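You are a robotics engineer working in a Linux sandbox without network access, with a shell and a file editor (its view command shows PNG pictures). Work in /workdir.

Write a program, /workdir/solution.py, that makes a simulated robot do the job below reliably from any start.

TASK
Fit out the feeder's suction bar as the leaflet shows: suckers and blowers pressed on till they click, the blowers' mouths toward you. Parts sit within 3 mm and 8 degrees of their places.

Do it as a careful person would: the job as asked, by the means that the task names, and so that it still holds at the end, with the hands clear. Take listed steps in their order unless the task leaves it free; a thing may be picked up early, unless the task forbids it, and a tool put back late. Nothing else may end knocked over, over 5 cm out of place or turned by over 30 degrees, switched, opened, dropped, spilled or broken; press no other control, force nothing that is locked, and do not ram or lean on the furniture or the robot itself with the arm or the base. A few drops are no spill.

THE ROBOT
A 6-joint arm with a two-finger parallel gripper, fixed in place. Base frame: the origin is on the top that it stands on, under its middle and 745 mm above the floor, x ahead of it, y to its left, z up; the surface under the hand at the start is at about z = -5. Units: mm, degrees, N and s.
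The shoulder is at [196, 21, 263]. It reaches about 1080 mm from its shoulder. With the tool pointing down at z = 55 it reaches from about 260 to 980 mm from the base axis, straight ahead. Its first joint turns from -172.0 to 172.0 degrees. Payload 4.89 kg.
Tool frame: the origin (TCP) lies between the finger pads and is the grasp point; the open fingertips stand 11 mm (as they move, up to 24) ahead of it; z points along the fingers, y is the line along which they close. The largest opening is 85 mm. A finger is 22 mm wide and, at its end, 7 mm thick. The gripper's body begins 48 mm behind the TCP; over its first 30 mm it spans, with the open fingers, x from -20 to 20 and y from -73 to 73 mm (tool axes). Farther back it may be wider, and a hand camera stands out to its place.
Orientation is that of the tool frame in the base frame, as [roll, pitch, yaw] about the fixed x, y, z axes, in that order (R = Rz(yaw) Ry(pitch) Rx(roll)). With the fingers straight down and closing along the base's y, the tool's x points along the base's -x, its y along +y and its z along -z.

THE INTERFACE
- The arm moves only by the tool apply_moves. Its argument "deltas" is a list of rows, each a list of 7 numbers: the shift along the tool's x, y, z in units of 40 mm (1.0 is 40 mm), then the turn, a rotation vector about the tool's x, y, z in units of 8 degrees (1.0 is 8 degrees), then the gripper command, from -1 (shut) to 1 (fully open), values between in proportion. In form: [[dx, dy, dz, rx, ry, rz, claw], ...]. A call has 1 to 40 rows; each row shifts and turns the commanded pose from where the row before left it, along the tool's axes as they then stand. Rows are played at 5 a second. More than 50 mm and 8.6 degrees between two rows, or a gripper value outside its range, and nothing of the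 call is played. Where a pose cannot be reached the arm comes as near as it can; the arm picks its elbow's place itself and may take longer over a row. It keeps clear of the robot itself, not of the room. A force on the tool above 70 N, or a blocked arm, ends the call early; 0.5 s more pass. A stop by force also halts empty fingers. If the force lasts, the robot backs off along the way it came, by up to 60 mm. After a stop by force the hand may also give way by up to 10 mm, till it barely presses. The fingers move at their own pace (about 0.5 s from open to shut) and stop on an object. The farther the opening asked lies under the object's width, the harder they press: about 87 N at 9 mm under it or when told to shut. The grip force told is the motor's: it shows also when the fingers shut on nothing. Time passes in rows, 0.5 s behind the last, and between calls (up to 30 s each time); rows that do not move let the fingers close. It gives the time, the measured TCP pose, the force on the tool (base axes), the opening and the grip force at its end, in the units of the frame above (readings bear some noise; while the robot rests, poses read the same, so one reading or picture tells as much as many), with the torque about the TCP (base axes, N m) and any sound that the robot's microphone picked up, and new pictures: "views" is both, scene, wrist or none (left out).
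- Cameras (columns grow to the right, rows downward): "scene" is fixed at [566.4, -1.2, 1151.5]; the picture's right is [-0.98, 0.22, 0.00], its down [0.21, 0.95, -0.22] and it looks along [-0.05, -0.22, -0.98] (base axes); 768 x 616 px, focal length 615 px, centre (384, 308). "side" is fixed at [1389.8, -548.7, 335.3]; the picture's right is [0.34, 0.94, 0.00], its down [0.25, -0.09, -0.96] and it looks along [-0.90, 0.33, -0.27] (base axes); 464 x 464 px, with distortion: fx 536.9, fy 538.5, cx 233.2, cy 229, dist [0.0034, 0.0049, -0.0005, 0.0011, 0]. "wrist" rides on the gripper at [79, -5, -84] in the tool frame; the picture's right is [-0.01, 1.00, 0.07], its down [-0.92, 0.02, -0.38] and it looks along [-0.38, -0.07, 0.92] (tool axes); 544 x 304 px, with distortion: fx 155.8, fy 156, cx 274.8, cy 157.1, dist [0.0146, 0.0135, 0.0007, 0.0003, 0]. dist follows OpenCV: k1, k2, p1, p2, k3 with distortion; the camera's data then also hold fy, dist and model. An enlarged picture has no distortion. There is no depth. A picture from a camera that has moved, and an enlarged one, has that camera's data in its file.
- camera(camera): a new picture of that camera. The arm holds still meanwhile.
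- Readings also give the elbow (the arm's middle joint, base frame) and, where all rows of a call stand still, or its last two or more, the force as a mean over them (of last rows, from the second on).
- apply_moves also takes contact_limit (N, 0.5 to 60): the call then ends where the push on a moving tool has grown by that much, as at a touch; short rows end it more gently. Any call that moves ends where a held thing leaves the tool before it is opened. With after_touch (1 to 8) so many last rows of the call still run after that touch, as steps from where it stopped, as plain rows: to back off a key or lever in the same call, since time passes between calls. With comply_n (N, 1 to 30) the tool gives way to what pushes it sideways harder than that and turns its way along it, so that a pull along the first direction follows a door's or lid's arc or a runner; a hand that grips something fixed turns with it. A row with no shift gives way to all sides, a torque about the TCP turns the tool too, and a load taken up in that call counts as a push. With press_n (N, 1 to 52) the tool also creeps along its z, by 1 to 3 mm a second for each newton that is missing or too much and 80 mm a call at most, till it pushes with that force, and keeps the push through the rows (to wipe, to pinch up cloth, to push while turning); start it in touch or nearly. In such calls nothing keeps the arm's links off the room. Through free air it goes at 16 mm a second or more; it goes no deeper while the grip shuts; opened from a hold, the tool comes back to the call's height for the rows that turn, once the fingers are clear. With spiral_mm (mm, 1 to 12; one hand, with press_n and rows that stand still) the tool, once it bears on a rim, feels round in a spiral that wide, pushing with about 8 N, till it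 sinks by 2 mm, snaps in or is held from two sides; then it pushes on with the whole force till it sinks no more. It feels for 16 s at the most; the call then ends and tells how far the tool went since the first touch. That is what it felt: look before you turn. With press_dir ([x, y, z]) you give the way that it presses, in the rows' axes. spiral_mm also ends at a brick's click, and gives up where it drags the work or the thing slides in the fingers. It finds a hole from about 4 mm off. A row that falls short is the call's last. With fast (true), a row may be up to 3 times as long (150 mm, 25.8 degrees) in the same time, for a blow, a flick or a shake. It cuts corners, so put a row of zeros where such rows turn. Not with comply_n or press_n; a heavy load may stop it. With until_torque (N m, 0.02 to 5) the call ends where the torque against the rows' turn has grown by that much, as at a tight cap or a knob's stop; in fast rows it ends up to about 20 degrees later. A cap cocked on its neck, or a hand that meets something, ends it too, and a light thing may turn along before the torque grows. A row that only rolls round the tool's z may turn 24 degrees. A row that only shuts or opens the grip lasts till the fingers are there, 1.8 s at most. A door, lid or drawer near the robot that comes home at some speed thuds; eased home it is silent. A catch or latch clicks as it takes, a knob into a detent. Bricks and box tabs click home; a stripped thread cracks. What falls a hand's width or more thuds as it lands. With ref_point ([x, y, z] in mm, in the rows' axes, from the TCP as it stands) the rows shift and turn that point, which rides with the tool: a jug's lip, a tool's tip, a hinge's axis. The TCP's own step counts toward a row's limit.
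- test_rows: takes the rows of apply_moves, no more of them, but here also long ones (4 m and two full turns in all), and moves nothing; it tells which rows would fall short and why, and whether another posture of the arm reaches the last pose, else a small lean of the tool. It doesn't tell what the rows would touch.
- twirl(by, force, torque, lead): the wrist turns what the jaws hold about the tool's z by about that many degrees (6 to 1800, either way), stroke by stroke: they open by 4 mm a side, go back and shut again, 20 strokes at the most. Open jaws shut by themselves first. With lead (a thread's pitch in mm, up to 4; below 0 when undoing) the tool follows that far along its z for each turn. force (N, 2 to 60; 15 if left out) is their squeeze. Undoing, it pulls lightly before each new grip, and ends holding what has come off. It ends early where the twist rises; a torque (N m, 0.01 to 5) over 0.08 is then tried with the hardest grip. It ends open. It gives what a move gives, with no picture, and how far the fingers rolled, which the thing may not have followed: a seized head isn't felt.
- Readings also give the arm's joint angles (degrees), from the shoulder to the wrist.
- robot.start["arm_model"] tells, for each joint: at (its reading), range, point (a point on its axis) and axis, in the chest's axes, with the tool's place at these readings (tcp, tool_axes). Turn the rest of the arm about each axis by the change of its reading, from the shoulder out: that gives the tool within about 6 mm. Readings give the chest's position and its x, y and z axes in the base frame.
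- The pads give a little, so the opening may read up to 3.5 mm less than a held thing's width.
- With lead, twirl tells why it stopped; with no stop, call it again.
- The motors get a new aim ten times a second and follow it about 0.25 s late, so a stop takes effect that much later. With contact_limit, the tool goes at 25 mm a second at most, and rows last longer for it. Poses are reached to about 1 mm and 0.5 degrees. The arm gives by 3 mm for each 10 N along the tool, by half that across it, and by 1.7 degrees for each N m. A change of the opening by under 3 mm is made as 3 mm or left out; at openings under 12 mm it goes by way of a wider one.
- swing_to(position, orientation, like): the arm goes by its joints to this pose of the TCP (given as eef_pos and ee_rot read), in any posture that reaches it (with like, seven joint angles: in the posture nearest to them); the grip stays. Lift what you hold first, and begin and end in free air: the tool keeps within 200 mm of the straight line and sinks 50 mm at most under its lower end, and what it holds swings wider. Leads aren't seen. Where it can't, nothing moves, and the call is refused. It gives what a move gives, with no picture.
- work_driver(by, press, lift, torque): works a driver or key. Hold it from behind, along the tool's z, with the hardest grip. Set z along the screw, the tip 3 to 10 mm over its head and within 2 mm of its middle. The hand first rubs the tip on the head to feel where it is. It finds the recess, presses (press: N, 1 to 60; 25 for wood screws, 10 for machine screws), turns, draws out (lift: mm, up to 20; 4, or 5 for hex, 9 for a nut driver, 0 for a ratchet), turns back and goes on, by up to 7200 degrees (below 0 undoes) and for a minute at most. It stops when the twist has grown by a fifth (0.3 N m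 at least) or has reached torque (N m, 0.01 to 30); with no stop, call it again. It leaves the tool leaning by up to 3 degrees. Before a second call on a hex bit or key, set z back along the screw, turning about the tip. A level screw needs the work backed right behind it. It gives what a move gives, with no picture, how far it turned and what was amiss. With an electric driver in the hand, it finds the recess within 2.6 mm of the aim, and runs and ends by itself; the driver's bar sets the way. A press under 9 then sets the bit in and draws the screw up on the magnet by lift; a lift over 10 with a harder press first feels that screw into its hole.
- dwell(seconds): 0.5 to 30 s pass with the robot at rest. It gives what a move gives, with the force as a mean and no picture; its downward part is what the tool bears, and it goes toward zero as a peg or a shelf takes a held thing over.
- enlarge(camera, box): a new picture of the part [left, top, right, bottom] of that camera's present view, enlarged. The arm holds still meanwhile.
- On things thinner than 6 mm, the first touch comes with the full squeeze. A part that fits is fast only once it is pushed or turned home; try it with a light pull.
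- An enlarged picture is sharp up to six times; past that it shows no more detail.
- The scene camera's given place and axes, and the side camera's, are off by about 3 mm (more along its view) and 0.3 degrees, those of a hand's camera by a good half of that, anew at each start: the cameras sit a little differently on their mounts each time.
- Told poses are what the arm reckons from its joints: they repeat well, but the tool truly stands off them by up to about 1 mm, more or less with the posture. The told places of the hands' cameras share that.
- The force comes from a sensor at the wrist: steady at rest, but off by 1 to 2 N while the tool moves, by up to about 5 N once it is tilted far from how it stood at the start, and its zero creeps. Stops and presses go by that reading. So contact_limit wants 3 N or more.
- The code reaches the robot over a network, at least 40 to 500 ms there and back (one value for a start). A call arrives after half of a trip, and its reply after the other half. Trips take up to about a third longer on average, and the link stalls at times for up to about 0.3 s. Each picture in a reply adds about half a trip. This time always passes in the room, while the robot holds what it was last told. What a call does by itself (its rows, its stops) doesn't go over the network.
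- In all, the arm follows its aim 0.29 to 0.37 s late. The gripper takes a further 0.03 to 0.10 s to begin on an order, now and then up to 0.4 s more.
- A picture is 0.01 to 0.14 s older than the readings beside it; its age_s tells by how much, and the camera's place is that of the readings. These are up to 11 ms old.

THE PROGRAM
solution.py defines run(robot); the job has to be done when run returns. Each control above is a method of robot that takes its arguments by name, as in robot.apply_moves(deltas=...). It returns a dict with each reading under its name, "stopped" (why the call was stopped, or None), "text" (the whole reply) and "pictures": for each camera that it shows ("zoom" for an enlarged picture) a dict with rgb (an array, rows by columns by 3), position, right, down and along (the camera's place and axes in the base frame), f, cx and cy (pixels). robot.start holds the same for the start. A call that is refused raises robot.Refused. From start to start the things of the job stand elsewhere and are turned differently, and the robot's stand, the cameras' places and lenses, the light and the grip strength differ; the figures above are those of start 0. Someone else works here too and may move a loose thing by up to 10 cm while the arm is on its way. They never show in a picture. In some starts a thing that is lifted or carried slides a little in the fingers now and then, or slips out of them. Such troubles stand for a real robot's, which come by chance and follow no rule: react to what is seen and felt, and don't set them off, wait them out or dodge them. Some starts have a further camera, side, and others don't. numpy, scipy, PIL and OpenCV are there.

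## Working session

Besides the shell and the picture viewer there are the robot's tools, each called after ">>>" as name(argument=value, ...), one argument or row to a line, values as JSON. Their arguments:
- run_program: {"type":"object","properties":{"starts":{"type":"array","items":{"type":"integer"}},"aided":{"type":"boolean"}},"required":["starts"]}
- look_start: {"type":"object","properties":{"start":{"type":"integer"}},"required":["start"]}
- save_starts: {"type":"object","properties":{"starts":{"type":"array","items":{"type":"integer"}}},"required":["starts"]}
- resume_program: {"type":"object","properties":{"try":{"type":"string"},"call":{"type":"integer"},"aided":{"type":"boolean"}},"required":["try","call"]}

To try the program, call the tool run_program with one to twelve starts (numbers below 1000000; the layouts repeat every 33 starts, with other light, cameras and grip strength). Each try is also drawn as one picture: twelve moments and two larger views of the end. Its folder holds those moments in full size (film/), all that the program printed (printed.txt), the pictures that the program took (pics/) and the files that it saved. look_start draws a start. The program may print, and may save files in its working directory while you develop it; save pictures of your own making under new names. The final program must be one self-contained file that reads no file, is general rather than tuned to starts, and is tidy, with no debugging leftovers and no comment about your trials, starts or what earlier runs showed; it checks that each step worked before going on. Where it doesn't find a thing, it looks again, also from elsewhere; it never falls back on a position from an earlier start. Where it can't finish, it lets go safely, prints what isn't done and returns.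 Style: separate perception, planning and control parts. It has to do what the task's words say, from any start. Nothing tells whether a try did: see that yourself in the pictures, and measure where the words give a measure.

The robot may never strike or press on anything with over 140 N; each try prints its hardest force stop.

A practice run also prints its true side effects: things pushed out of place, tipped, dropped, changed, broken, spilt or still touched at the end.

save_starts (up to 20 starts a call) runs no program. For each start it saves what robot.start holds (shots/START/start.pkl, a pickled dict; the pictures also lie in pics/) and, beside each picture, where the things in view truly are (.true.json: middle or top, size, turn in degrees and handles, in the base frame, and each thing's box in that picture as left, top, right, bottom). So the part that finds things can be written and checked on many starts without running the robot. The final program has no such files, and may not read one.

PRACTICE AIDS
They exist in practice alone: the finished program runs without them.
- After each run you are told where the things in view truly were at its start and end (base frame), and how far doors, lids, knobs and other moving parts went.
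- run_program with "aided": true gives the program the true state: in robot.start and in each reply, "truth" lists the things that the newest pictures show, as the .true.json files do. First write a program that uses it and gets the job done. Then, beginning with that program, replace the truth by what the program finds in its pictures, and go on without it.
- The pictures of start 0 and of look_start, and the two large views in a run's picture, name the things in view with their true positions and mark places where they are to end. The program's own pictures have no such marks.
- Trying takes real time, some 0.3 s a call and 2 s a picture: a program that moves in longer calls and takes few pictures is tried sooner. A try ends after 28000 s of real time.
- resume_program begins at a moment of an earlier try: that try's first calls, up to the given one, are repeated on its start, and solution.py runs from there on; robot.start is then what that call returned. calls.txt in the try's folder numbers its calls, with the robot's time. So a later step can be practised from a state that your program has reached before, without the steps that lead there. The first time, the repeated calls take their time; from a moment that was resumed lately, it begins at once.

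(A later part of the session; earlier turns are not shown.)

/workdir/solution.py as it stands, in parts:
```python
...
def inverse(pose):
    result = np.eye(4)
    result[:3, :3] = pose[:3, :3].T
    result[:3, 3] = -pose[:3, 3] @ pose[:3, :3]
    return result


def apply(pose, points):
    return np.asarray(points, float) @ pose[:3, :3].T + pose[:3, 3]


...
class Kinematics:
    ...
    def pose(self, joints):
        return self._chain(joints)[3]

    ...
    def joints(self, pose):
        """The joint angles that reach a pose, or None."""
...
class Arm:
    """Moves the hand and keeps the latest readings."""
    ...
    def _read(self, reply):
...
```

>>> run_program(
  starts=[0,1,2,4,5,6,7,10,12,16],
)

```text
start 0: the program ran to its end; ended at 40 s after 35 calls; force stops 0; side effects: none; picture: runs/006_start0/film.png
truly, at the start (base frame, mm): long brass sleeve middle [531.0, -80.0, 8.0], turned -132.0 degrees; short steel sleeve middle [798.0, -338.0, 3.0], turned -162.0 degrees; long brass sleeve middle [112.0, -311.0, 8.0], turned 65.0 degrees; short steel sleeve middle [934.0, -396.0, 3.0], turned -165.0 degrees; big black sucker middle [629.0, -336.0, 6.0], turned -65.0 degrees; small blue sucker middle [488.0, -339.0, 6.0], turned 119.0 degrees; red blower middle [541.0, -192.0, 4.0], turned -31.0 degrees; big black sucker middle [336.0, -355.0, 6.0], turned 108.0 degrees; small blue sucker middle [366.0, -296.0, 6.0], turned -114.0 degrees; red blower middle [471.0, -104.0, 4.0], turned -9.0 degrees; drilled block middle [261.0, -407.0, 4.0], turned 148.0 degrees; feeder spares pack middle [77.0, -571.0, 25.0], turned -179.0 degrees
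truly, at the end (base frame, mm): long brass sleeve middle [531.0, -80.0, 8.0], turned -132.0 degrees; short steel sleeve middle [798.0, -338.0, 3.0], turned -162.0 degrees; long brass sleeve middle [112.0, -311.0, 8.0], turned 65.0 degrees; short steel sleeve middle [934.0, -396.0, 3.0], turned -165.0 degrees; big black sucker middle [629.0, -336.0, 6.0], turned -65.0 degrees; small blue sucker middle [488.0, -339.0, 6.0], turned 119.0 degrees; red blower middle [541.0, -192.0, 4.0], turned -31.0 degrees; big black sucker middle [336.0, -355.0, 6.0], turned 108.0 degrees; small blue sucker middle [366.0, -296.0, 6.0], turned -114.0 degrees; red blower middle [471.0, -104.0, 4.0], turned -9.0 degrees; spray bottle middle [791.0, -96.0, 130.0], turned 10.0 degrees; drilled block middle [261.0, -407.0, 4.0], turned 148.0 degrees; leaflet middle [666.0, -576.0, 129.0], turned -169.0 degrees
scene [ 530.59 -249.34   39.62] 0.9904649799747131 0.7865314
moved [ 508.9 -256.8  399.5] [ 0.25  0.44 -0.5 ] [-0.3  -0.   -0.15] [-44.7   1.4  95.4  96.8  90.3 -14.7] None minz 399.43896353727354
wrist 0.47400823 [ 539.85 -248.89   39.62] 0.9871355757331651 0.90640014
moved [ 744.2 -222.8  401. ] [-0.06  1.01  1.  ] [-0.   -0.2   0.33] [-28.8  30.5  57.3  87.7  90.  -11. ] None minz 400.0
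moved [527.3 -49.  399.2] [-0.56  0.36 -0.8 ] [ 0.2   0.3  -0.35] [-22.7  -5.4 102.   96.8  89.8 -16.3] None minz 400.0
moved [ 289.5 -305.1  400.3] [ 1.04 -1.64  0.3 ] [0.4  0.1  0.14] [-73.8 -18.4 111.9  93.5  89.6 -21. ] None minz 400.0
moved [ 534.1 -448.4  398.1] [ 0.78  0.92 -1.9 ] [-0.3  -0.2   0.02] [-55.2  20.4  72.7  92.9  90.3 -11.7] None minz 400.0
moved [ 529.8 -249.1  400.5] [-0.79  0.24  0.5 ] [-0.3   0.1   0.34] [-42.4   3.3  93.3  96.8  90.2 -14.8] None minz 400.0
moved [ 451.2 -249.6  154.4] [ 0.6   0.83 -0.22] [ 0.2  -0.4  -0.38] [-49.5  10.1 126.4 136.4  89.6  40.1] None minz 154.62
moved [ 611.1 -247.5  154.6] [ 0.51  0.75 -0.02] [-0.2   0.2   0.22] [-36.9  26.  103.3 129.3  90.3  52.1] None minz 154.62
moved [ 610.7 -248.   154.1] [ 0.11  0.25 -0.52] [ 0.1  -0.1  -0.08] [ -37.    26.   103.4  129.4   90.1 -127.7] None minz 154.34888752956084
moved [ 450.3 -249.9  154.3] [-0.3   0.53 -0.32] [-0.2  -0.1  -0.28] [ -49.5   10.1  126.7  136.9   89.9 -140. ] None minz 154.62
touch [ 531.  -249.6   64.5] [ 0.54 -0.09  0.81] stopped in row 18: the force on the tool changed by as much as was asked; the commanded pose now lies on the row's line, as far along as the tool got 0.0
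    [ 531.  -249.6   64.5] [-0.39  0.33  3.19]
    [ 531.  -249.7   64.5] [-1.07  0.69  5.8 ]
    [ 531.  -249.7   64.5] [-1.73  1.23  8.45]

start 1: the program ran to its end; ended at 50 s after 35 calls; force stops 2, the hardest at 79 N; side effects: none; picture: runs/006_start1/film.png
truly, at the start (base frame, mm): long brass sleeve middle [589.0, -95.0, 5.0], turned -53.0 degrees; short steel sleeve middle [341.0, 175.0, 0.0], turned -106.0 degrees; long brass sleeve middle [414.0, -93.0, 5.0], turned 117.0 degrees; short steel sleeve middle [423.0, 121.0, 0.0], turned 38.0 degrees; big black sucker middle [-11.0, 399.0, 3.0], turned -109.0 degrees; small blue sucker middle [260.0, -16.0, 3.0], turned -54.0 degrees; red blower middle [497.0, -242.0, 1.0], turned 133.0 degrees; big black sucker middle [137.0, 280.0, 3.0], turned -18.0 degrees; small blue sucker middle [442.0, 159.0, 3.0], turned 64.0 degrees; red blower middle [342.0, -78.0, 1.0], turned 139.0 degrees; leaflet middle [433.0, 377.0, 115.0], turned -30.0 degrees; drier bottle middle [168.0, 626.0, 103.0], turned -65.0 degrees
truly, at the end (base frame, mm): long brass sleeve middle [589.0, -95.0, 5.0], turned -53.0 degrees; short steel sleeve middle [341.0, 175.0, 0.0], turned -106.0 degrees; long brass sleeve middle [414.0, -93.0, 5.0], turned 117.0 degrees; short steel sleeve middle [423.0, 121.0, 0.0], turned 38.0 degrees; big black sucker middle [-11.0, 399.0, 3.0], turned -109.0 degrees; small blue sucker middle [260.0, -16.0, 3.0], turned -54.0 degrees; red blower middle [497.0, -242.0, 1.0], turned 133.0 degrees; big black sucker middle [137.0, 280.0, 3.0], turned -18.0 degrees; small blue sucker middle [442.0, 159.0, 3.0], turned 64.0 degrees; red blower middle [342.0, -78.0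, 1.0], turned 139.0 degrees; leaflet middle [433.0, 377.0, 115.0], turned -30.0 degrees; drilled block middle [656.0, -51.0, 12.0], turned -85.0 degrees; spray powder carton middle [711.0, 143.0, 92.0], turned -148.0 degrees
scene [328.05  69.87  39.62] 0.999972666815039 0.7860738
moved [436.1 -50.5 399.7] [-0.56 -0.3  -0.3 ] [ 0.1  -0.    0.01] [-28.4 -18.7 112.2  93.5  89.9 -20.8] None minz 399.92353980551775
wrist 0.49084792 [328.19  76.95  39.62] 0.9842979693092074 0.8366298
moved [244.3 332.1 399.2] [100.21 -38.58  -0.8 ] [  0.03  -0.2  -16.22] [ 40.4 -18.5 112.1  93.4  90.1 -20.7] None minz 399.6743795395637
moved [ 386.5 -193.1  400. ] [-0.58  0.24  0.  ] [-0. -0.  0.] [-51.3 -18.7 112.2  93.4  90.  -20.7] None minz 399.15490068239
moved [ 538.8 -114.8  399.8] [ 0.49  0.24 -0.2 ] [ 0.2   0.1  -0.06] [-29.4  -2.2  98.9  96.8  89.8 -15.8] None minz 400.0
moved [459.4 219.9 399.5] [-0.73 -0.15 -0.5 ] [-0.3  0.1  0. ] [ 11.9  -7.3 103.6  96.5  90.3 -16.9] None minz 400.0
moved [428.3  95.4 400. ] [ 0.55 -0.42  0.  ] [ 0.3  -0.3   0.21] [ -6.2 -18.3 111.8  93.1  89.9 -21. ] None minz 400.0
moved [388.1  17.  155.1] [-0.02 -0.04  0.48] [ 0.1   0.   -0.07] [-21.1  -9.3 146.  136.6  90.  -69.7] None minz 154.62
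moved [268.7 122.6 153.6] [ 0.72 -0.1  -1.02] [-0.3  -0.1  -0.17] [ -2.9 -29.8 156.9 127.3  90.3 -51.4] None minz 154.62
moved [268.2 122.5 153.7] [ 0.22 -0.2  -0.92] [0.   0.1  0.23] [ -3.1 -29.9 156.8 126.9  90.1 128. ] None minz 153.7321840083913
moved [388.   17.2 154.8] [-0.12  0.16  0.18] [-0.1  -0.2  -0.17] [-21.3  -9.4 146.1 136.7  89.7 110.2] None minz 154.62
touch [327.7  71.   62. ] [-0.14  0.55  0.07] stopped in row 19: the force on the tool changed by as much as was asked; the commanded pose now lies on the row's line, as far along as the tool got 0.0
    [327.7  71.   61.9] [-0.4   0.35  3.77]
    [327.4  71.   62.3] [-9.23  4.97 45.22]
    [327.8  71.   62.6] [-1.02  0.87  7.31]

start 2: the program ran to its end; ended at 46 s after 35 calls; force stops 0; side effects: none; picture: runs/006_start2/film.png
truly, at the start (base frame, mm): long brass sleeve middle [446.0, -590.0, 9.0], turned 73.0 degrees; short steel sleeve middle [109.0, -411.0, 4.0], turned 69.0 degrees; long brass sleeve middle [593.0, -514.0, 9.0], turned 150.0 degrees; short steel sleeve middle [108.0, -546.0, 4.0], turned 30.0 degrees; big black sucker middle [217.0, -624.0, 7.0], turned 54.0 degrees; small blue sucker middle [322.0, -479.0, 7.0], turned -66.0 degrees; red blower middle [282.0, -358.0, 5.0], turned 56.0 degrees; big black sucker middle [497.0, -689.0, 7.0], turned -61.0 degrees; small blue sucker middle [169.0, -564.0, 7.0], turned -153.0 degrees; red blower middle [294.0, -276.0, 5.0], turned -102.0 degrees; leaflet middle [117.0, -794.0, 134.0], turned 149.0 degrees; drilled block middle [-80.0, -403.0, 5.0], turned 170.0 degrees
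truly, at the end (base frame, mm): long brass sleeve middle [446.0, -590.0, 9.0], turned 73.0 degrees; short steel sleeve middle [109.0, -411.0, 4.0], turned 69.0 degrees; long brass sleeve middle [593.0, -514.0, 9.0], turned 150.0 degrees; short steel sleeve middle [108.0, -546.0, 4.0], turned 30.0 degrees; big black sucker middle [217.0, -624.0, 7.0], turned 54.0 degrees; small blue sucker middle [322.0, -479.0, 7.0], turned -66.0 degrees; red blower middle [282.0, -358.0, 5.0], turned 56.0 degrees; big black sucker middle [497.0, -689.0, 7.0], turned -61.0 degrees; small blue sucker middle [169.0, -564.0, 7.0], turned -153.0 degrees; red blower middle [294.0, -276.0, 5.0], turned -102.0 degrees; leather ink dabber middle [472.0, -420.0, 46.0], turned 96.0 degrees; leaflet middle [117.0, -794.0, 134.0], turned 149.0 degrees; drilled block middle [-80.0, -403.0, 5.0], turned 170.0 degrees
scene [ 266.98 -517.45   39.62] 0.9658847003505227 0.9632642
moved [ 414.4 -458.4  400. ] [0.17 0.08 0.  ] [ 0.2 -0.1  0.3] [-65.7  10.   85.7  95.6  89.8 -13.7] None minz 400.0
wrist 0.4976201 [ 269.67 -517.03   39.62] 0.964498645107089 0.95801675
moved [  81.9 -407.7  407.5] [ 41.78 -28.02   7.5 ] [0.01 0.2  5.9 ] [-106.1  -14.5  108.2   93.9   90.   -19.1] None minz 400.0
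moved [ 149.3 -678.3  399.3] [ 1.    0.13 -0.7 ] [-0.1  -0.3   0.18] [-93.7  25.1  65.8  90.6  90.1 -11.3] None minz 400.0
moved [ 443.5 -609.6  400. ] [-1.44 -0.94  0.  ] [ 0.1   0.2  -0.32] [-68.6  30.4  57.8  88.4  89.9 -10.6] None minz 399.420927702247
moved [ 385.2 -355.7  399.6] [-0.46  0.77 -0.4 ] [-0.3   0.    0.07] [-63.6  -3.5 100.2  96.8  90.3 -16.1] None minz 400.0
moved [ 267.3 -518.6  400.2] [ 0.32 -1.15  0.2 ] [ 0.1  -0.    0.09] [-82.1   7.1  89.2  96.3  89.9 -14.1] None minz 400.0
moved [ 331.4 -564.5  154.7] [0.02 0.42 0.08] [-0.1 -0.3  0.3] [ -76.6   28.4   99.5  128.1   90.2 -130.5] None minz 154.62
moved [ 203.1 -469.8  155.3] [0.51 0.18 0.68] [-0.   0.2 -0.2] [ -88.9   13.3  122.1  135.2   89.9 -142.4] None minz 154.62
moved [ 203.6 -469.8  155.1] [1.01 0.18 0.48] [-0.1 -0.  -0.2] [-88.8  13.3 122.1 135.4  90.1  37.8] None minz 154.62
moved [ 331.8 -564.8  154.1] [ 0.42  0.12 -0.52] [-0.2 -0.  -0.1] [-76.6  28.5  99.2 127.6  90.1  49.9] None minz 154.62
touch [ 266.3 -517.8   64.3] [ 0.4  -0.1   0.29] stopped in row 18: the force on the tool changed by as much as was asked; the commanded pose now lies on the row's line, as far along as the tool got 0.0
    [ 266.2 -517.8   64.3] [-0.01  0.68  2.56]
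    [ 266.3 -517.8   64.3] [-0.17  1.54  5.2 ]
    [ 266.3 -517.8   64.3] [-0.33  2.37  7.71]

start 4: the program ran to its end; ended at 50 s after 35 calls; force stops 0; side effects: none; picture: runs/006_start4/film.png
truly, at the start (base frame, mm): 
truly, at the end (base frame, mm): 
scene [ 399.32 -311.28   39.62] 0.9841743521424665 0.844909
moved [ 342.3 -330.4  400.4] [-0.3  -0.48  0.4 ] [-0.2   0.    0.12] [-67.3 -10.4 106.   95.7  90.2 -18.1] None minz 400.0
wrist 0.49410492 [ 401.42 -313.12   39.62] 0.9897589020215062 0.7908174
moved [ 152.3 -367.8  399.3] [ 0.06  0.83 -0.7 ] [ 0.2  -0.1  -0.05] [-96.7 -18.7 112.2  93.3  89.8 -20.8] None minz 400.0
moved [ 361.2 -508.   399.1] [ 0.14 -0.41 -0.9 ] [-0.2  -0.   -0.27] [-72.4  11.5  84.1  95.7  90.2 -12.8] None minz 400.0
moved [ 673.2 -363.3  401.2] [-0.95  1.54  1.2 ] [ 0.2  -0.    0.11] [-41.6  29.3  59.2  88.6  89.8 -11. ] None minz 400.0
moved [ 436.9 -116.2  399.8] [-0.68 -1.23 -0.2 ] [ 0.2  -0.    0.04] [-37.1 -16.4 110.6  94.1  89.8 -20.2] None minz 400.0
moved [ 399.7 -311.8  400.8] [ 0.38 -0.52  0.8 ] [ 0.2  -0.1   0.23] [-59.5  -6.5 102.7  96.   89.8 -17.2] None minz 400.0
moved [ 477.1 -327.6  154.7] [-0.74 -1.02  0.08] [-0.1  -0.4  -0.27] [ -52.7   17.7  116.2  134.3   90.3 -131.4] None minz 154.62
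moved [ 321.5 -296.3  155. ] [ 0.7  -0.32  0.38] [-0.   -0.1   0.13] [ -68.4    1.2  136.7  138.    90.1 -147.4] None minz 154.62
moved [ 320.9 -297.1  155.3] [ 0.1  -1.12  0.68] [-0.1   0.1  -0.37] [-68.5   1.2 136.6 137.9  90.1  32.9] None minz 154.62
moved [ 477.9 -325.7  154.4] [ 0.06  0.88 -0.22] [-0.   -0.1   0.23] [-52.6  17.8 116.  133.7  89.9  48.1] None minz 154.62
touch [ 399.3 -312.1   60.4] [-0.12 -0.23  0.84] stopped in row 21: the force on the tool changed by as much as was asked; the commanded pose now lies on the row's line, as far along as the tool got 0.0
    [ 399.3 -312.1   60.4] [-0.45  0.74  3.34]
    [ 399.3 -312.    60.4] [-0.89  1.49  6.2 ]
    [ 399.3 -312.    60.4] [-1.29  2.11  9.06]

start 5: the program ran to its end; ended at 45 s after 35 calls; force stops 0; side effects: none; picture: runs/006_start5/film.png
truly, at the start (base frame, mm): long brass sleeve middle [106.0, -372.0, 5.0], turned 165.0 degrees; short steel sleeve middle [634.0, -462.0, 0.0], turned 75.0 degrees; long brass sleeve middle [755.0, -490.0, 5.0], turned -169.0 degrees; short steel sleeve middle [402.0, -274.0, 0.0], turned 51.0 degrees; big black sucker middle [222.0, -307.0, 3.0], turned 175.0 degrees; small blue sucker middle [571.0, -616.0, 3.0], turned -133.0 degrees; red blower middle [678.0, -221.0, 1.0], turned -29.0 degrees; big black sucker middle [385.0, -180.0, 3.0], turned -82.0 degrees; small blue sucker middle [481.0, -462.0, 3.0], turned 173.0 degrees; red blower middle [604.0, -438.0, 1.0], turned 141.0 degrees; leaflet middle [443.0, 5.0, 116.0], turned -9.0 degrees; drilled block middle [814.0, -280.0, 1.0], turned -47.0 degrees; feeder spares pack middle [950.0, -84.0, 21.0], turned 15.0 degrees
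truly, at the end (base frame, mm): long brass sleeve middle [106.0, -372.0, 5.0], turned 165.0 degrees; short steel sleeve middle [634.0, -462.0, 0.0], turned 75.0 degrees; long brass sleeve middle [755.0, -490.0, 5.0], turned -169.0 degrees; short steel sleeve middle [402.0, -274.0, 0.0], turned 51.0 degrees; big black sucker middle [222.0, -307.0, 3.0], turned 175.0 degrees; small blue sucker middle [571.0, -616.0, 3.0], turned -133.0 degrees; red blower middle [678.0, -221.0, 1.0], turned -29.0 degrees; big black sucker middle [385.0, -180.0, 3.0], turned -82.0 degrees; small blue sucker middle [481.0, -462.0, 3.0], turned 173.0 degrees; red blower middle [604.0, -438.0, 1.0], turned 141.0 degrees; leaflet middle [443.0, 5.0, 116.0], turned -9.0 degrees; drilled block middle [814.0, -280.0, 1.0], turned -47.0 degrees
scene [ 449.31 -334.37   39.62] 0.9897896842760757 0.85416013
moved [ 405.1 -393.   399.8] [-0.73  0.62 -0.2 ] [ 0.3   0.1  -0.24] [-63.7   2.1  94.6  96.7  89.7 -14.7] None minz 399.7478994742953
wrist 0.44672987 [ 447.21 -333.04   39.62] 0.9913286310881273 0.8720915
moved [ 208.3 -349.3  400.9] [ 0.42 -0.06  0.9 ] [-0.2  0.3  0.3] [-87.6 -18.9 112.2  93.7  90.1 -20.8] None minz 400.0
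moved [ 405.9 -530.3  397.8] [-0.06 -0.68 -2.2 ] [ 0.2  -0.5  -0.21] [-69.1  17.8  76.1  93.4  90.  -12. ] None minz 400.0
moved [ 677.6 -368.   399.4] [-0.51  0.45 -0.6 ] [-0.5  -0.   -0.05] [-41.4  30.3  58.   88.5  90.4 -10.5] None minz 399.43510928631974
moved [ 491.9 -139.8  399.9] [-0.75 -0.67 -0.1 ] [-0.    0.1  -0.08] [-35.1  -7.6 103.8  96.3  90.  -17.1] None minz 400.0
moved [ 449.6 -335.2  399.8] [ 0.29 -0.83 -0.2 ] [ 0.1  -0.2   0.23] [-55.8   1.   95.7  96.6  90.  -15.3] None minz 400.0
moved [ 528.9 -351.8  154.5] [ 1.49 -0.09 -0.12] [-0.1  -0.2   0.12] [ -50.    23.9  106.7  130.8   90.2 -127.7] None minz 154.62
moved [ 370.4 -316.1  155.2] [-0.81  0.94  0.58] [-0.2   0.2   0.02] [ -63.3    7.5  129.6  137.    89.8 -140.8] None minz 154.62
moved [ 371.1 -317.8  154.9] [-0.11 -0.76  0.28] [ 0.   -0.2  -0.28] [-63.2   7.8 129.3 137.   89.9  39.6] None minz 154.62
moved [ 528.7 -350.9  153.7] [ 1.29  0.81 -0.92] [-0.2   0.4  -0.08] [-49.9  24.  106.7 130.8  90.5  52.7] None minz 154.62
touch [ 450.2 -333.9   61.8] [ 0.   -0.25  0.86] stopped in row 19: the force on the tool changed by as much as was asked; the commanded pose now lies on the row's line, as far along as the tool got 0.0
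    [ 450.2 -333.9   61.8] [-0.43  0.14  2.95]
    [ 450.2 -333.9   61.8] [-0.94  0.66  5.66]
    [ 450.2 -333.9   61.8] [-1.49  1.24  8.29]

start 6: the program ran to its end; ended at 56 s after 35 calls; force stops 0; side effects: none; picture: runs/006_start6/film.png
truly, at the start (base frame, mm): long brass sleeve middle [771.0, 435.0, 10.0], turned 74.0 degrees; short steel sleeve middle [331.0, -198.0, 5.0], turned 32.0 degrees; long brass sleeve middle [338.0, 51.0, 10.0], turned -106.0 degrees; short steel sleeve middle [232.0, 148.0, 5.0], turned -114.0 degrees; big black sucker middle [557.0, 1.0, 8.0], turned 49.0 degrees; small blue sucker middle [802.0, 179.0, 8.0], turned -70.0 degrees; red blower middle [413.0, -219.0, 6.0], turned 58.0 degrees; big black sucker middle [501.0, 247.0, 8.0], turned 180.0 degrees; small blue sucker middle [941.0, 233.0, 8.0], turned 36.0 degrees; red blower middle [475.0, -182.0, 6.0], turned -111.0 degrees; steel pile corner middle [526.0, 467.0, 132.0], turned 81.0 degrees
truly, at the end (base frame, mm): long brass sleeve middle [771.0, 435.0, 10.0], turned 74.0 degrees; short steel sleeve middle [331.0, -198.0, 5.0], turned 32.0 degrees; long brass sleeve middle [338.0, 51.0, 10.0], turned -106.0 degrees; short steel sleeve middle [232.0, 148.0, 5.0], turned -114.0 degrees; big black sucker middle [557.0, 1.0, 8.0], turned 49.0 degrees; small blue sucker middle [802.0, 179.0, 8.0], turned -70.0 degrees; red blower middle [413.0, -219.0, 6.0], turned 58.0 degrees; big black sucker middle [501.0, 247.0, 8.0], turned 180.0 degrees; small blue sucker middle [941.0, 233.0, 8.0], turned 36.0 degrees; red blower middle [475.0, -182.0, 6.0], turned -111.0 degrees; drilled block middle [431.0, -106.0, 17.0], turned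 -166.0 degrees; leaflet middle [862.0, -64.0, 138.0], turned -140.0 degrees; steel pile corner middle [526.0, 467.0, 132.0], turned 81.0 degrees
scene [566.78 138.84  39.62] 0.9837786186472037 0.9161836
moved [499.7 231.  400.4] [ 0.49 -0.04  0.4 ] [ 0.3  -0.2   0.04] [ 12.   -1.4  98.   96.3  89.8 -15.8] None minz 400.0
wrist 0.33443192 [565.29 139.69  39.62] 0.9784972013450902 0.89513475
moved [716.4 296.1 400. ] [0.01 0.08 0.  ] [-0.1  -0.2   0.12] [ 13.6  30.6  57.4  87.8  90.1 -10.8] None minz 400.0
moved [434.5 290.3 398.2] [-0.39  1.11 -1.8 ] [-0.2   0.5  -0.16] [ 21.4  -4.9 101.8  97.4  90.  -16.2] None minz 400.0
moved [435.3 -58.5 400.9] [-0.35 -0.44  0.9 ] [-0.2  -0.1  -0.13] [-29.4 -18.6 112.   93.4  90.2 -20.5] None minz 399.4889517602684
moved [699.  -10.3 399.8] [ 0.33  1.21 -0.2 ] [-0.1   0.    0.12] [-13.   18.3  75.3  93.7  90.1 -12.1] None minz 400.0
moved [566.4 139.  400.5] [-0.38  0.16  0.5 ] [0.1  0.1  0.07] [  0.5   2.4  94.3  96.8  89.9 -14.9] None minz 400.0
moved [507.1  86.  154.6] [ 0.46 -0.08 -0.02] [ 0.2  -0.1  -0.06] [ -6.3   9.  127.8 136.9  89.8  42.4] None minz 154.62
moved [626.6 191.8 154.3] [-0.32  0.21 -0.32] [-0.3  -0.1   0.04] [  5.8  25.4 104.2 129.4  90.1  54.5] None minz 154.62
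moved [627.1 192.  154.4] [ 0.18  0.41 -0.22] [ 0.   -0.2  -0.16] [   5.8   25.4  104.4  129.8   90.2 -125.3] None minz 154.54376362721615
moved [506.7  85.1 153.9] [ 0.06 -0.98 -0.72] [-0.3   0.    0.14] [  -6.5    9.   128.1  137.3   89.8 -137.9] None minz 154.62
touch [566.5 138.7  65.7] [-0.17 -0.21 -0.16] stopped in row 17: the force on the tool changed by as much as was asked; the commanded pose now lies on the row's line, as far along as the tool got 0.0
    [566.5 138.7  65.7] [-0.93 -0.31  1.99]
    [566.5 138.7  65.7] [-1.71 -0.35  4.64]
    [566.5 138.7  65.7] [-2.46 -0.37  7.28]

start 7: the program ran to its end; ended at 44 s after 35 calls; force stops 0; side effects: none; picture: runs/006_start7/film.png
truly, at the start (base frame, mm): long brass sleeve middle [537.0, -517.0, 9.0], turned -167.0 degrees; short steel sleeve middle [590.0, -456.0, 5.0], turned 2.0 degrees; long brass sleeve middle [452.0, -575.0, 9.0], turned -16.0 degrees; short steel sleeve middle [252.0, -171.0, 5.0], turned 69.0 degrees; big black sucker middle [351.0, -154.0, 7.0], turned -104.0 degrees; small blue sucker middle [343.0, -250.0, 7.0], turned 99.0 degrees; red blower middle [347.0, -444.0, 6.0], turned 38.0 degrees; big black sucker middle [169.0, -41.0, 7.0], turned -59.0 degrees; small blue sucker middle [547.0, -403.0, 7.0], turned 74.0 degrees; red blower middle [497.0, -351.0, 6.0], turned 171.0 degrees; leaflet middle [731.0, -315.0, 121.0], turned -56.0 degrees
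truly, at the end (base frame, mm): long brass sleeve middle [537.0, -517.0, 9.0], turned -167.0 degrees; short steel sleeve middle [590.0, -456.0, 5.0], turned 2.0 degrees; long brass sleeve middle [452.0, -575.0, 9.0], turned -16.0 degrees; short steel sleeve middle [252.0, -171.0, 5.0], turned 69.0 degrees; big black sucker middle [351.0, -154.0, 7.0], turned -104.0 degrees; small blue sucker middle [343.0, -250.0, 7.0], turned 99.0 degrees; red blower middle [347.0, -444.0, 6.0], turned 38.0 degrees; big black sucker middle [169.0, -41.0, 7.0], turned -59.0 degrees; small blue sucker middle [547.0, -403.0, 7.0], turned 74.0 degrees; red blower middle [497.0, -351.0, 6.0], turned 171.0 degrees; drilled block middle [648.0, -574.0, 6.0], turned -38.0 degrees; leaflet middle [731.0, -315.0, 121.0], turned -56.0 degrees
scene [ 375.36 -387.65   39.62] 0.9437241823507126 0.9767387
moved [ 418.1 -365.3  400.8] [-0.3  -0.08  0.8 ] [0.3  0.1  0.13] [-60.9   0.6  96.   96.6  89.7 -15.5] None minz 400.0
wrist 0.5 [ 375.48 -386.94   39.62] 0.932383604883076 0.91429096
moved [ 352.7 -243.7  399.7] [ 1.09  0.05 -0.3 ] [-0.4  -0.3  -0.22] [-60.1 -18.3 111.9  93.4  90.5 -20. ] None minz 400.0
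moved [ 202.9 -488.5  400.3] [ 0.32 -0.12  0.3 ] [ 0.2  -0.1   0.22] [-89.1   0.3  96.4  96.6  89.8 -15.5] None minz 400.0
moved [ 481.8 -584.6  400. ] [-0.84 -1.6   0.  ] [-0.3   0.1  -0.04] [-64.8  30.6  57.5  88.2  90.2 -10.7] None minz 400.0
moved [ 549.3 -286.9  399.9] [ 1.16  0.02 -0.1 ] [-0.    0.    0.14] [-44.1   8.3  87.8  96.2  90.  -13.8] None minz 400.0
moved [ 375.1 -386.6  400. ] [-0.26  1.05  0.  ] [ 0.   -0.1  -0.24] [-66.4  -1.2  97.9  96.6  90.  -15.3] None minz 400.0
moved [ 416.8 -456.4  153.8] [ 1.15  0.36 -0.82] [-0.    0.2  -0.04] [-65.5  23.3 107.8 131.   89.8 -95.7] None minz 154.62
moved [ 334.5 -318.6  154.9] [-0.57 -0.06  0.28] [-0.3   0.3  -0.14] [-68.    4.5 133.2 138.   89.7 -98.1] None minz 154.62
moved [ 334.7 -319.1  155.2] [-0.37 -0.56  0.58] [-0.3   0.3  -0.04] [-67.6   4.9 132.6 137.2  90.3  82.2] None minz 154.62
moved [ 416.6 -456.1  154.9] [0.95 0.66 0.28] [0.   0.1  0.06] [-65.3  23.2 107.8 130.9  90.1  84.4] None minz 154.62
touch [ 375.6 -387.8   64.1] [-0.23 -0.38  0.44] stopped in row 17: the force on the tool changed by as much as was asked; the commanded pose now lies on the row's line, as far along as the tool got 0.0
    [ 375.6 -387.8   64.1] [-1.09  0.21  3.  ]
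    [ 375.6 -387.8   64.1] [-1.42  0.96  5.74]
    [ 375.6 -387.8   64.1] [-1.79  1.71  8.45]

start 10: the program ran to its end; ended at 54 s after 35 calls; force stops 0; side effects: none; picture: runs/006_start10/film.png
truly, at the start (base frame, mm): long brass sleeve middle [254.0, -468.0, 4.0], turned 58.0 degrees; short steel sleeve middle [315.0, -744.0, -1.0], turned 6.0 degrees; long brass sleeve middle [515.0, -571.0, 4.0], turned 143.0 degrees; short steel sleeve middle [134.0, -232.0, -1.0], turned 85.0 degrees; big black sucker middle [369.0, -140.0, 2.0], turned 58.0 degrees; small blue sucker middle [260.0, -217.0, 2.0], turned 95.0 degrees; red blower middle [423.0, -723.0, 0.0], turned -117.0 degrees; big black sucker middle [188.0, -323.0, 2.0], turned -116.0 degrees; small blue sucker middle [457.0, -618.0, 2.0], turned 28.0 degrees; red blower middle [492.0, -481.0, 0.0], turned -84.0 degrees; tall can with yellow ink middle [205.0, -874.0, 67.0], turned 75.0 degrees
truly, at the end (base frame, mm): long brass sleeve middle [254.0, -468.0, 4.0], turned 58.0 degrees; short steel sleeve middle [315.0, -744.0, -1.0], turned 6.0 degrees; long brass sleeve middle [515.0, -571.0, 4.0], turned 143.0 degrees; short steel sleeve middle [134.0, -232.0, -1.0], turned 85.0 degrees; big black sucker middle [369.0, -140.0, 2.0], turned 58.0 degrees; small blue sucker middle [260.0, -217.0, 2.0], turned 95.0 degrees; red blower middle [423.0, -723.0, 0.0], turned -117.0 degrees; big black sucker middle [188.0, -323.0, 2.0], turned -116.0 degrees; small blue sucker middle [457.0, -618.0, 2.0], turned 28.0 degrees; red blower middle [492.0, -481.0, 0.0], turned -84.0 degrees; leaflet middle [630.0, -290.0, 133.0], turned -84.0 degrees; drilled block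 middle [560.0, -754.0, 0.0], turned -65.0 degrees
scene [ 341.29 -443.9    39.62] 0.9919458213409271 0.9628419
moved [ 374.3 -404.3  399.7] [-0.03  0.88 -0.3 ] [-0.1  -0.1  -0.02] [-67.2   0.8  96.   96.6  90.2 -15. ] None minz 400.0
wrist 0.4850047 [ 343.78 -451.95   39.62] 0.9867576412539331 0.71697
moved [ 362.3 -230.3  399.8] [-0.17 -0.3  -0.2 ] [0.1  0.1  0.03] [-58.  -18.7 112.2  93.6  89.9 -20.8] None minz 400.0
moved [ 145.6 -485.7  400.5] [-0.   -0.47  0.5 ] [-0.1   0.1   0.08] [-95.8  -2.1  98.7  96.8  90.  -15.9] None minz 400.0
moved [ 367.1 -651.2  400. ] [-0.46 -0.14  0.  ] [ 0.1  0.2 -0.2] [-75.5  30.4  57.9  88.4  89.9 -10.7] None minz 400.0
moved [ 536.4 -401.8  400.3] [-0.57  0.78  0.3 ] [-0.1  -0.2  -0.05] [-52.5  16.2  78.   94.   90.1 -12.4] None minz 400.0
moved [ 341.  -445.   400.1] [-0.29 -1.1   0.1 ] [ 0.4  -0.    0.12] [-72.6   2.7  94.   96.5  89.6 -15.1] None minz 400.0
moved [ 357.8 -522.5  154.3] [-0.02 -0.32 -0.32] [ 0.1  -0.6  -0.02] [-73.   25.8 103.7 129.4  90.6 -84.8] None minz 154.62
moved [ 324.3 -364.9  154.4] [-0.46  0.73 -0.22] [-0.2  -0.   -0.02] [-71.4   8.5 128.6 137.3  90.  -83.2] None minz 154.62
moved [ 324.  -365.4  154.3] [-0.76  0.23 -0.32] [-0.1  -0.1   0.28] [-71.5   8.6 128.4 136.9  89.9  96.3] None minz 154.62
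moved [ 357.7 -522.2  154.8] [-0.12 -0.02  0.18] [-0.2  -0.1  -0.12] [-73.3  25.7 103.8 129.2  89.9  94.9] None minz 154.62
touch [ 341.5 -445.    72.2] [ 1.59 -3.61 -2.28] stopped in row 13: the force on the tool changed by as much as was asked; the commanded pose now lies on the row's line, as far along as the tool got 0.0
    [ 341.5 -445.    72.2] [-1.04 -4.53 -1.47]
    [ 341.6 -445.    72.1] [-1.02 -3.89  0.75]
    [ 342.2 -444.9   71. ] [-0.24 -3.56  1.39]

start 12: the program ran to its end; ended at 56 s after 35 calls; force stops 0; side effects: none; picture: runs/006_start12/film.png
truly, at the start (base frame, mm): long brass sleeve middle [1004.0, -38.0, 3.0], turned 165.0 degrees; short steel sleeve middle [731.0, 51.0, -1.0], turned -21.0 degrees; long brass sleeve middle [364.0, -125.0, 3.0], turned 113.0 degrees; short steel sleeve middle [231.0, -285.0, -1.0], turned -90.0 degrees; big black sucker middle [960.0, 54.0, 1.0], turned -42.0 degrees; small blue sucker middle [479.0, -247.0, 1.0], turned 153.0 degrees; red blower middle [845.0, 41.0, -1.0], turned -79.0 degrees; big black sucker middle [737.0, -118.0, 1.0], turned -174.0 degrees; small blue sucker middle [504.0, -178.0, 1.0], turned -169.0 degrees; red blower middle [593.0, 8.0, -1.0], turned 5.0 degrees; leaflet middle [617.0, 195.0, 120.0], turned 19.0 degrees; drier bottle middle [309.0, 35.0, 102.0], turned -11.0 degrees; drilled block middle [837.0, 93.0, 0.0], turned 14.0 degrees
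truly, at the end (base frame, mm): long brass sleeve middle [1004.0, -38.0, 3.0], turned 165.0 degrees; short steel sleeve middle [731.0, 51.0, -1.0], turned -21.0 degrees; long brass sleeve middle [364.0, -125.0, 3.0], turned 113.0 degrees; short steel sleeve middle [231.0, -285.0, -1.0], turned -90.0 degrees; big black sucker middle [960.0, 54.0, 1.0], turned -42.0 degrees; small blue sucker middle [479.0, -247.0, 1.0], turned 153.0 degrees; red blower middle [845.0, 41.0, -1.0], turned -79.0 degrees; big black sucker middle [737.0, -118.0, 1.0], turned -174.0 degrees; small blue sucker middle [504.0, -178.0, 1.0], turned -169.0 degrees; red blower middle [593.0, 8.0, -1.0], turned 5.0 degrees; leaflet middle [617.0, 195.0, 120.0], turned 19.0 degrees; drier bottle middle [309.0, 35.0, 102.0], turned -11.0 degrees; drilled block middle [837.0, 93.0, 0.0], turned 14.0 degrees
scene [575.43 -76.41  39.62] 0.9295861907933449 0.8613218
moved [ 741.5 -112.8  399.4] [ 0.32  0.04 -0.6 ] [-0.1 -0.1 -0.1] [-20.5  26.   64.5  90.4  90.1 -11. ] None minz 400.0
wrist 0.44217995 [428.72 -65.52  39.62] 0.9101111413077209 0.12510031
moved [779.8 -10.5 400.6] [-0.13 -0.22  0.6 ] [ 0.2   0.1  -0.09] [-11.6  30.4  57.7  88.2  89.8 -10.7] None minz 400.0
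moved [528.1 117.3 399.8] [-0.79 -0.8  -0.2 ] [-0.1  -0.1   0.15] [ -2.   -3.4 100.1  96.6  90.1 -16.3] None minz 400.0
moved [ 388.5 -191.8  399.7] [ 0.06 -0.58 -0.3 ] [-0.1 -0.2  0.1] [-50.8 -18.4 111.9  93.3  90.1 -20.7] None minz 400.0
moved [ 622.9 -270.8  401.2] [0.92 0.12 1.2 ] [0.   0.3  0.03] [-38.1  16.1  78.1  94.4  89.9 -12.4] None minz 400.0
moved [575.  -76.  400.1] [-0.43  0.41  0.1 ] [-0.1  -0.2  -0.18] [-23.2   1.9  94.7  96.5  90.2 -14.6] None minz 400.0
moved [498.6 -94.4 154.7] [0.97 0.63 0.08] [ 0.1  -0.3   0.14] [-29.7   8.2 128.8 136.9  89.7  46.8] None minz 154.62
moved [653.2 -58.1 154.9] [-0.04 -0.31  0.28] [ 0.2  -0.    0.14] [-18.6  25.  105.  130.1  89.9  57.8] None minz 154.62
moved [653.2 -58.  154.5] [-0.04 -0.21 -0.12] [ 0.1  -0.2   0.14] [ -18.5   25.1  104.8  129.9   90.2 -122.1] None minz 154.62
moved [497.  -94.1 155. ] [-0.63  0.93  0.38] [-0.1  -0.2   0.04] [ -29.6    8.   129.1  137.3   90.1 -133.1] None minz 154.62
touch [575.1 -76.5  58.4] [1.26 0.35 1.35] stopped in row 22: the force on the tool changed by as much as was asked; the commanded pose now lies on the row's line, as far along as the tool got 0.0
    [575.1 -76.5  58.3] [0.3  0.92 3.32]
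    [575.1 -76.5  58.3] [-0.51  1.14  6.02]
    [575.1 -76.5  58.3] [-1.23  1.37  8.62]

start 16: the program ran to its end; ended at 44 s after 35 calls; force stops 0; side effects: none; picture: runs/006_start16/film.png
truly, at the start (base frame, mm): long brass sleeve middle [323.0, 103.0, 7.0], turned -136.0 degrees; short steel sleeve middle [208.0, 681.0, 2.0], turned 76.0 degrees; long brass sleeve middle [161.0, 774.0, 7.0], turned -30.0 degrees; short steel sleeve middle [28.0, 496.0, 2.0], turned -166.0 degrees; big black sucker middle [376.0, 269.0, 5.0], turned -116.0 degrees; small blue sucker middle [-17.0, 514.0, 5.0], turned 3.0 degrees; red blower middle [83.0, 542.0, 3.0], turned -98.0 degrees; big black sucker middle [400.0, 446.0, 5.0], turned 117.0 degrees; small blue sucker middle [-8.0, 690.0, 5.0], turned 176.0 degrees; red blower middle [156.0, 284.0, 3.0], turned -45.0 degrees; leaflet middle [-178.0, 415.0, 129.0], turned 93.0 degrees
truly, at the end (base frame, mm): long brass sleeve middle [323.0, 103.0, 7.0], turned -136.0 degrees; short steel sleeve middle [208.0, 681.0, 2.0], turned 76.0 degrees; long brass sleeve middle [161.0, 774.0, 7.0], turned -30.0 degrees; short steel sleeve middle [28.0, 496.0, 2.0], turned -166.0 degrees; big black sucker middle [376.0, 269.0, 5.0], turned -116.0 degrees; small blue sucker middle [-17.0, 514.0, 5.0], turned 3.0 degrees; red blower middle [83.0, 542.0, 3.0], turned -98.0 degrees; big black sucker middle [400.0, 446.0, 5.0], turned 117.0 degrees; small blue sucker middle [-8.0, 690.0, 5.0], turned 176.0 degrees; red blower middle [156.0, 284.0, 3.0], turned -45.0 degrees; leaflet middle [-178.0, 415.0, 129.0], turned 93.0 degrees; drilled block middle [-4.0, 800.0, 14.0], turned 57.0 degrees
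scene [157.56 479.57  39.62] 0.9506333797176957 0.84485006
moved [284.1 411.  399.9] [-0.64 -0.38 -0.1 ] [0.   0.1  0.05] [ 44.7  -5.6 102.1  96.6  90.  -16.6] None minz 400.0
wrist 0.45208788 [160.66 480.51  39.62] 0.9462659602730726 0.8994638
moved [119.7 718.3 399.5] [ 0.46  0.64 -0.5 ] [ 0.1   0.   -0.18] [ 74.5  30.6  57.5  88.1  89.9 -10.7] None minz 400.0
moved [-40.4 453.4 400.3] [ 0.47 -1.14  0.3 ] [-0.3   0.2  -0.01] [ 85.8  -6.1 102.5  96.6  90.2 -16.7] None minz 400.0
moved [269.2 318.5 400.1] [0.43 0.89 0.1 ] [-0.   -0.2   0.03] [ 36.2 -18.3 111.8  93.3  90.1 -20.4] None minz 400.0
moved [355.6 505.6 399. ] [-0.39  0.99 -1.  ] [-0.4 -0.4  0.1] [ 46.6  11.1  84.5  95.3  90.4 -13. ] None minz 400.0
moved [157.2 478.9 400.6] [-0.36 -0.67  0.6 ] [ 0.1  0.5 -0.3] [ 62.5  -2.9  99.6  97.1  89.7 -15.7] None minz 400.0
moved [166.9 399.6 155.4] [-0.67 -0.6   0.78] [-0.3  -0.2   0.11] [ 56.1   3.8 133.7 137.2  90.   48.8] None minz 154.61999999999998
moved [147.8 559.2 154.7] [0.25 0.25 0.08] [-0.   -0.2   0.21] [ 67.3  21.8 110.  131.6  89.8  59.9] None minz 154.61999999999998
moved [147.6 558.6 153.5] [ 0.05 -0.35 -1.12] [-0.1  -0.   -0.19] [  67.4   21.8  110.3  132.2   90.  -119.6] None minz 153.94688166088085
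moved [167.5 400.2 155.1] [-0.07 -0.    0.48] [-0.1  -0.1   0.21] [  56.1    3.8  134.   137.9   90.  -131.3] None minz 154.61999999999998
touch [158.  480.2  61.9] [ 0.01 -0.25  0.7 ] stopped in row 20: the force on the tool changed by as much as was asked; the commanded pose now lies on the row's line, as far along as the tool got 0.0
    [158.  480.2  61.9] [-0.39 -0.54  2.87]
    [158.  480.2  61.8] [-0.59 -1.25  5.71]
    [158.  480.2  61.8] [-0.78 -1.89  8.36]
```

```bash
cd /workdir; tail -9 runs/006_start1/calls.txt | cut -c1-600; ls runs/006_start1/film
```

```text
27 34.1 s enlarge
28 35.9 s apply_moves
29 37.4 s apply_moves
30 38.8 s apply_moves
31 43.4 s apply_moves
32 45.1 s apply_moves
33 46.2 s apply_moves
34 47.8 s apply_moves
35 49.5 s apply_moves
00_0s.png
01_2s.png
02_5s.png
03_10s.png
04_14s.png
05_17s.png
06_26s.png
07_32s.png
08_37s.png
09_43s.png
10_49s.png
11_50s.png
```

View /workdir/runs/006_start1/film.png

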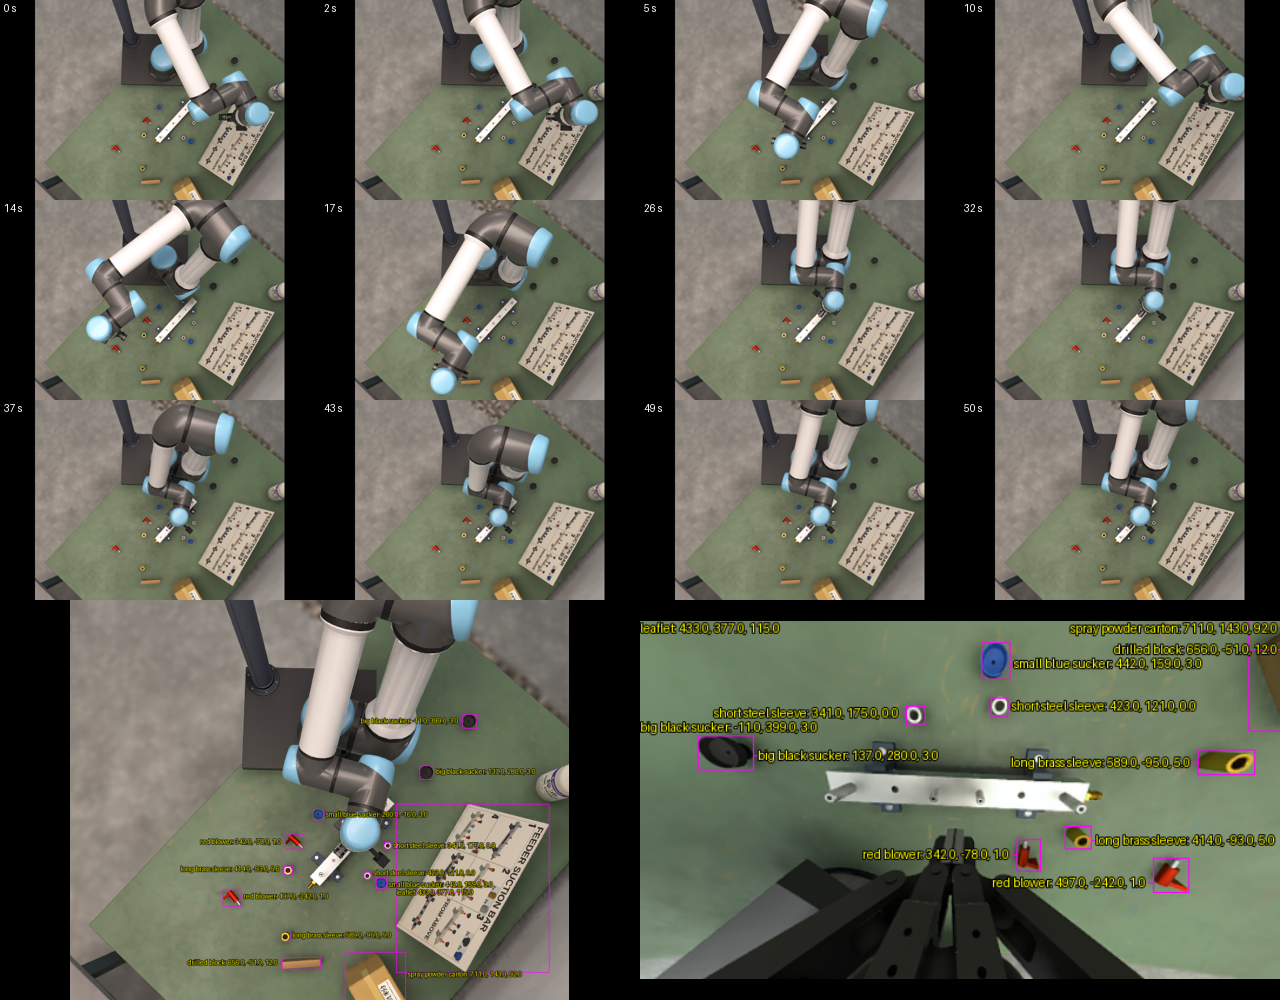

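```bash
cd /workdir && cat > dev/e5.py <<'E'
np.set_printoptions(precision=2,suppress=True,linewidth=170)
def run(robot):
    print(robot.start['text'])
    for i in range(2):
        r=robot.test_rows(deltas=[[0,0,1/40,0,0,0,-1]]); print('TEST',r)
        r=robot.apply_moves(deltas=[[0,0,1/40,0,0,0,-1]]+[[0,0,0,0,0,0,-1]]*3); print(r['text'].replace('\n',' | '))
    r=robot.apply_moves(deltas=[[0,0,-30/40,0,0,0,-1]]*3); print(r['text'].replace('\n',' | '))
    arm=Arm(robot); arm._read(r)
    for p in([234,153,120],[234,153,80],[260,-16,20],[200,100,20]):
        g=arm.pose.copy(); g[:3,3]=p
        rows=[np.r_[apply(inverse(arm.pose),g[:3,3])/40,0,0,0,-1].tolist()]
        print(p,arm.kinematics.joints(g),robot.test_rows(deltas=rows))
E
cat src/*.py dev/e5.py > solution.py
```

```text
(no output)
```

>>> resume_program(
  try="006_start1",
  call=32,
)

```text
start 1: the program crashed; ended at 50 s after 5 calls; force stops 2, the hardest at 114 N; side effects: none; picture: runs/007_start1/film.png
truly, at the start (base frame, mm): long brass sleeve middle [589.0, -95.0, 5.0], turned -53.0 degrees; short steel sleeve middle [341.0, 175.0, 0.0], turned -106.0 degrees; long brass sleeve middle [414.0, -93.0, 5.0], turned 117.0 degrees; short steel sleeve middle [423.0, 121.0, 0.0], turned 38.0 degrees; big black sucker middle [-11.0, 399.0, 3.0], turned -109.0 degrees; small blue sucker middle [260.0, -16.0, 3.0], turned -54.0 degrees; red blower middle [497.0, -242.0, 1.0], turned 133.0 degrees; big black sucker middle [137.0, 280.0, 3.0], turned -18.0 degrees; small blue sucker middle [442.0, 159.0, 3.0], turned 64.0 degrees; red blower middle [342.0, -78.0, 1.0], turned 139.0 degrees; leaflet middle [433.0, 377.0, 115.0], turned -30.0 degrees; drier bottle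 middle [168.0, 626.0, 103.0], turned -65.0 degrees
truly, at the end (base frame, mm): long brass sleeve middle [589.0, -95.0, 5.0], turned -53.0 degrees; short steel sleeve middle [341.0, 175.0, 0.0], turned -106.0 degrees; long brass sleeve middle [414.0, -93.0, 5.0], turned 117.0 degrees; short steel sleeve middle [423.0, 121.0, 0.0], turned 38.0 degrees; big black sucker middle [-11.0, 399.0, 3.0], turned -109.0 degrees; small blue sucker middle [260.0, -16.0, 3.0], turned -54.0 degrees; red blower middle [497.0, -242.0, 1.0], turned 133.0 degrees; big black sucker middle [137.0, 280.0, 3.0], turned -18.0 degrees; small blue sucker middle [442.0, 159.0, 3.0], turned 64.0 degrees; red blower middle [342.0, -78.0, 1.0], turned 139.0 degrees; leaflet middle [433.0, 377.0, 115.0], turned -30.0 degrees; drilled block middle [656.0, -51.0, 12.0], turned -85.0 degrees; spray powder carton middle [711.0, 143.0, 92.0], turned -148.0 degrees
, 0.0, 0.0], [0.0, 1.0, 0.0], [0.0, 0.0, 1.0]]
TEST {'stopped': None, 'text': 'every row is in reach', 'every row is in reach': '', 'pictures': {}}
t: 46.4 | eef_pos: [328.3, 71.2, 62.1] | ee_rot: [-179.5, -0.1, 48.6] | wrist_force: [1.4, -0.1, -0.7] | mean force: [-1.29, 1.26, 11.3] | moment: [0.03, 0.19, 0.01] | opening: 0.0 | gripper_force: 40.6 | joint angles: [-14.3, 6.7, 0.0, 159.4, 165.7, 89.7, 117.1] | elbow: [110.1, -4.9, 685.1] | joints allow a turn about the tool's z of: [50.0, -290.0] | chest position: [-0.0, 0.1, 263.0] | chest axes: [[1.0, 0.0, -0.0001], [0.0, 1.0, 0.0], [0.0001, 0.0, 1.0]] | stops so far: 1, the hardest at 114 N | stopped in row 3: the force on the tool passed its limit at 114 N (the readings are from after the stop); the commanded pose is now the measured one
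TEST {'stopped': None, 'text': 'every row is in reach', 'every row is in reach': '', 'pictures': {}}
t: 48.4 | eef_pos: [327.9, 71.3, 62.2] | ee_rot: [-179.5, -0.1, 48.5] | wrist_force: [1.0, 0.4, 1.2] | mean force: [-0.32, 0.65, 8.07] | moment: [-0.03, 0.1, 0.0] | opening: 0.0 | gripper_force: 41.2 | joint angles: [-14.4, 6.6, 0.0, 159.4, 165.7, 89.7, 117.1] | elbow: [109.0, -5.1, 685.0] | joints allow a turn about the tool's z of: [50.0, -290.0] | chest position: [-0.0, 0.1, 263.0] | chest axes: [[1.0, 0.0, 0.0001], [0.0, 1.0, 0.0], [-0.0001, 0.0, 1.0]] | stops so far: 2, the hardest at 114 N | stopped in row 4: the force on the tool passed its limit at 71 N (the readings are from after the stop); the commanded pose is now the measured one
t: 49.9 | eef_pos: [327.6, 70.9, 151.0] | ee_rot: [-179.5, -0.2, 48.5] | wrist_force: [0.3, -0.7, 0.0] | moment: [0.13, 0.04, 0.01] | opening: 0.0 | gripper_force: 41.6 | joint angles: [-14.5, -19.4, 0.0, 153.0, 133.3, 89.6, 117.0] | elbow: [-74.9, 41.9, 664.1] | joints allow a turn about the tool's z of: [50.0, -290.0] | chest position: [-0.0, 0.1, 263.0] | chest axes: [[1.0, 0.0, 0.0], [0.0, 1.0, 0.0], [0.0, 0.0, 1.0]] | stops so far: 2, the hardest at 114 N
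Traceback (most recent call last):
  File "solution.py", line 802, in run
    arm=Arm(robot); arm._read(r)
  File "solution.py", line 704, in __init__
    picture = robot.start["pictures"]["wrist"]
              ~~~~~~~~~~~~~~~~~~~~~~~^^^^^^^^^
KeyError: 'wrist'
```

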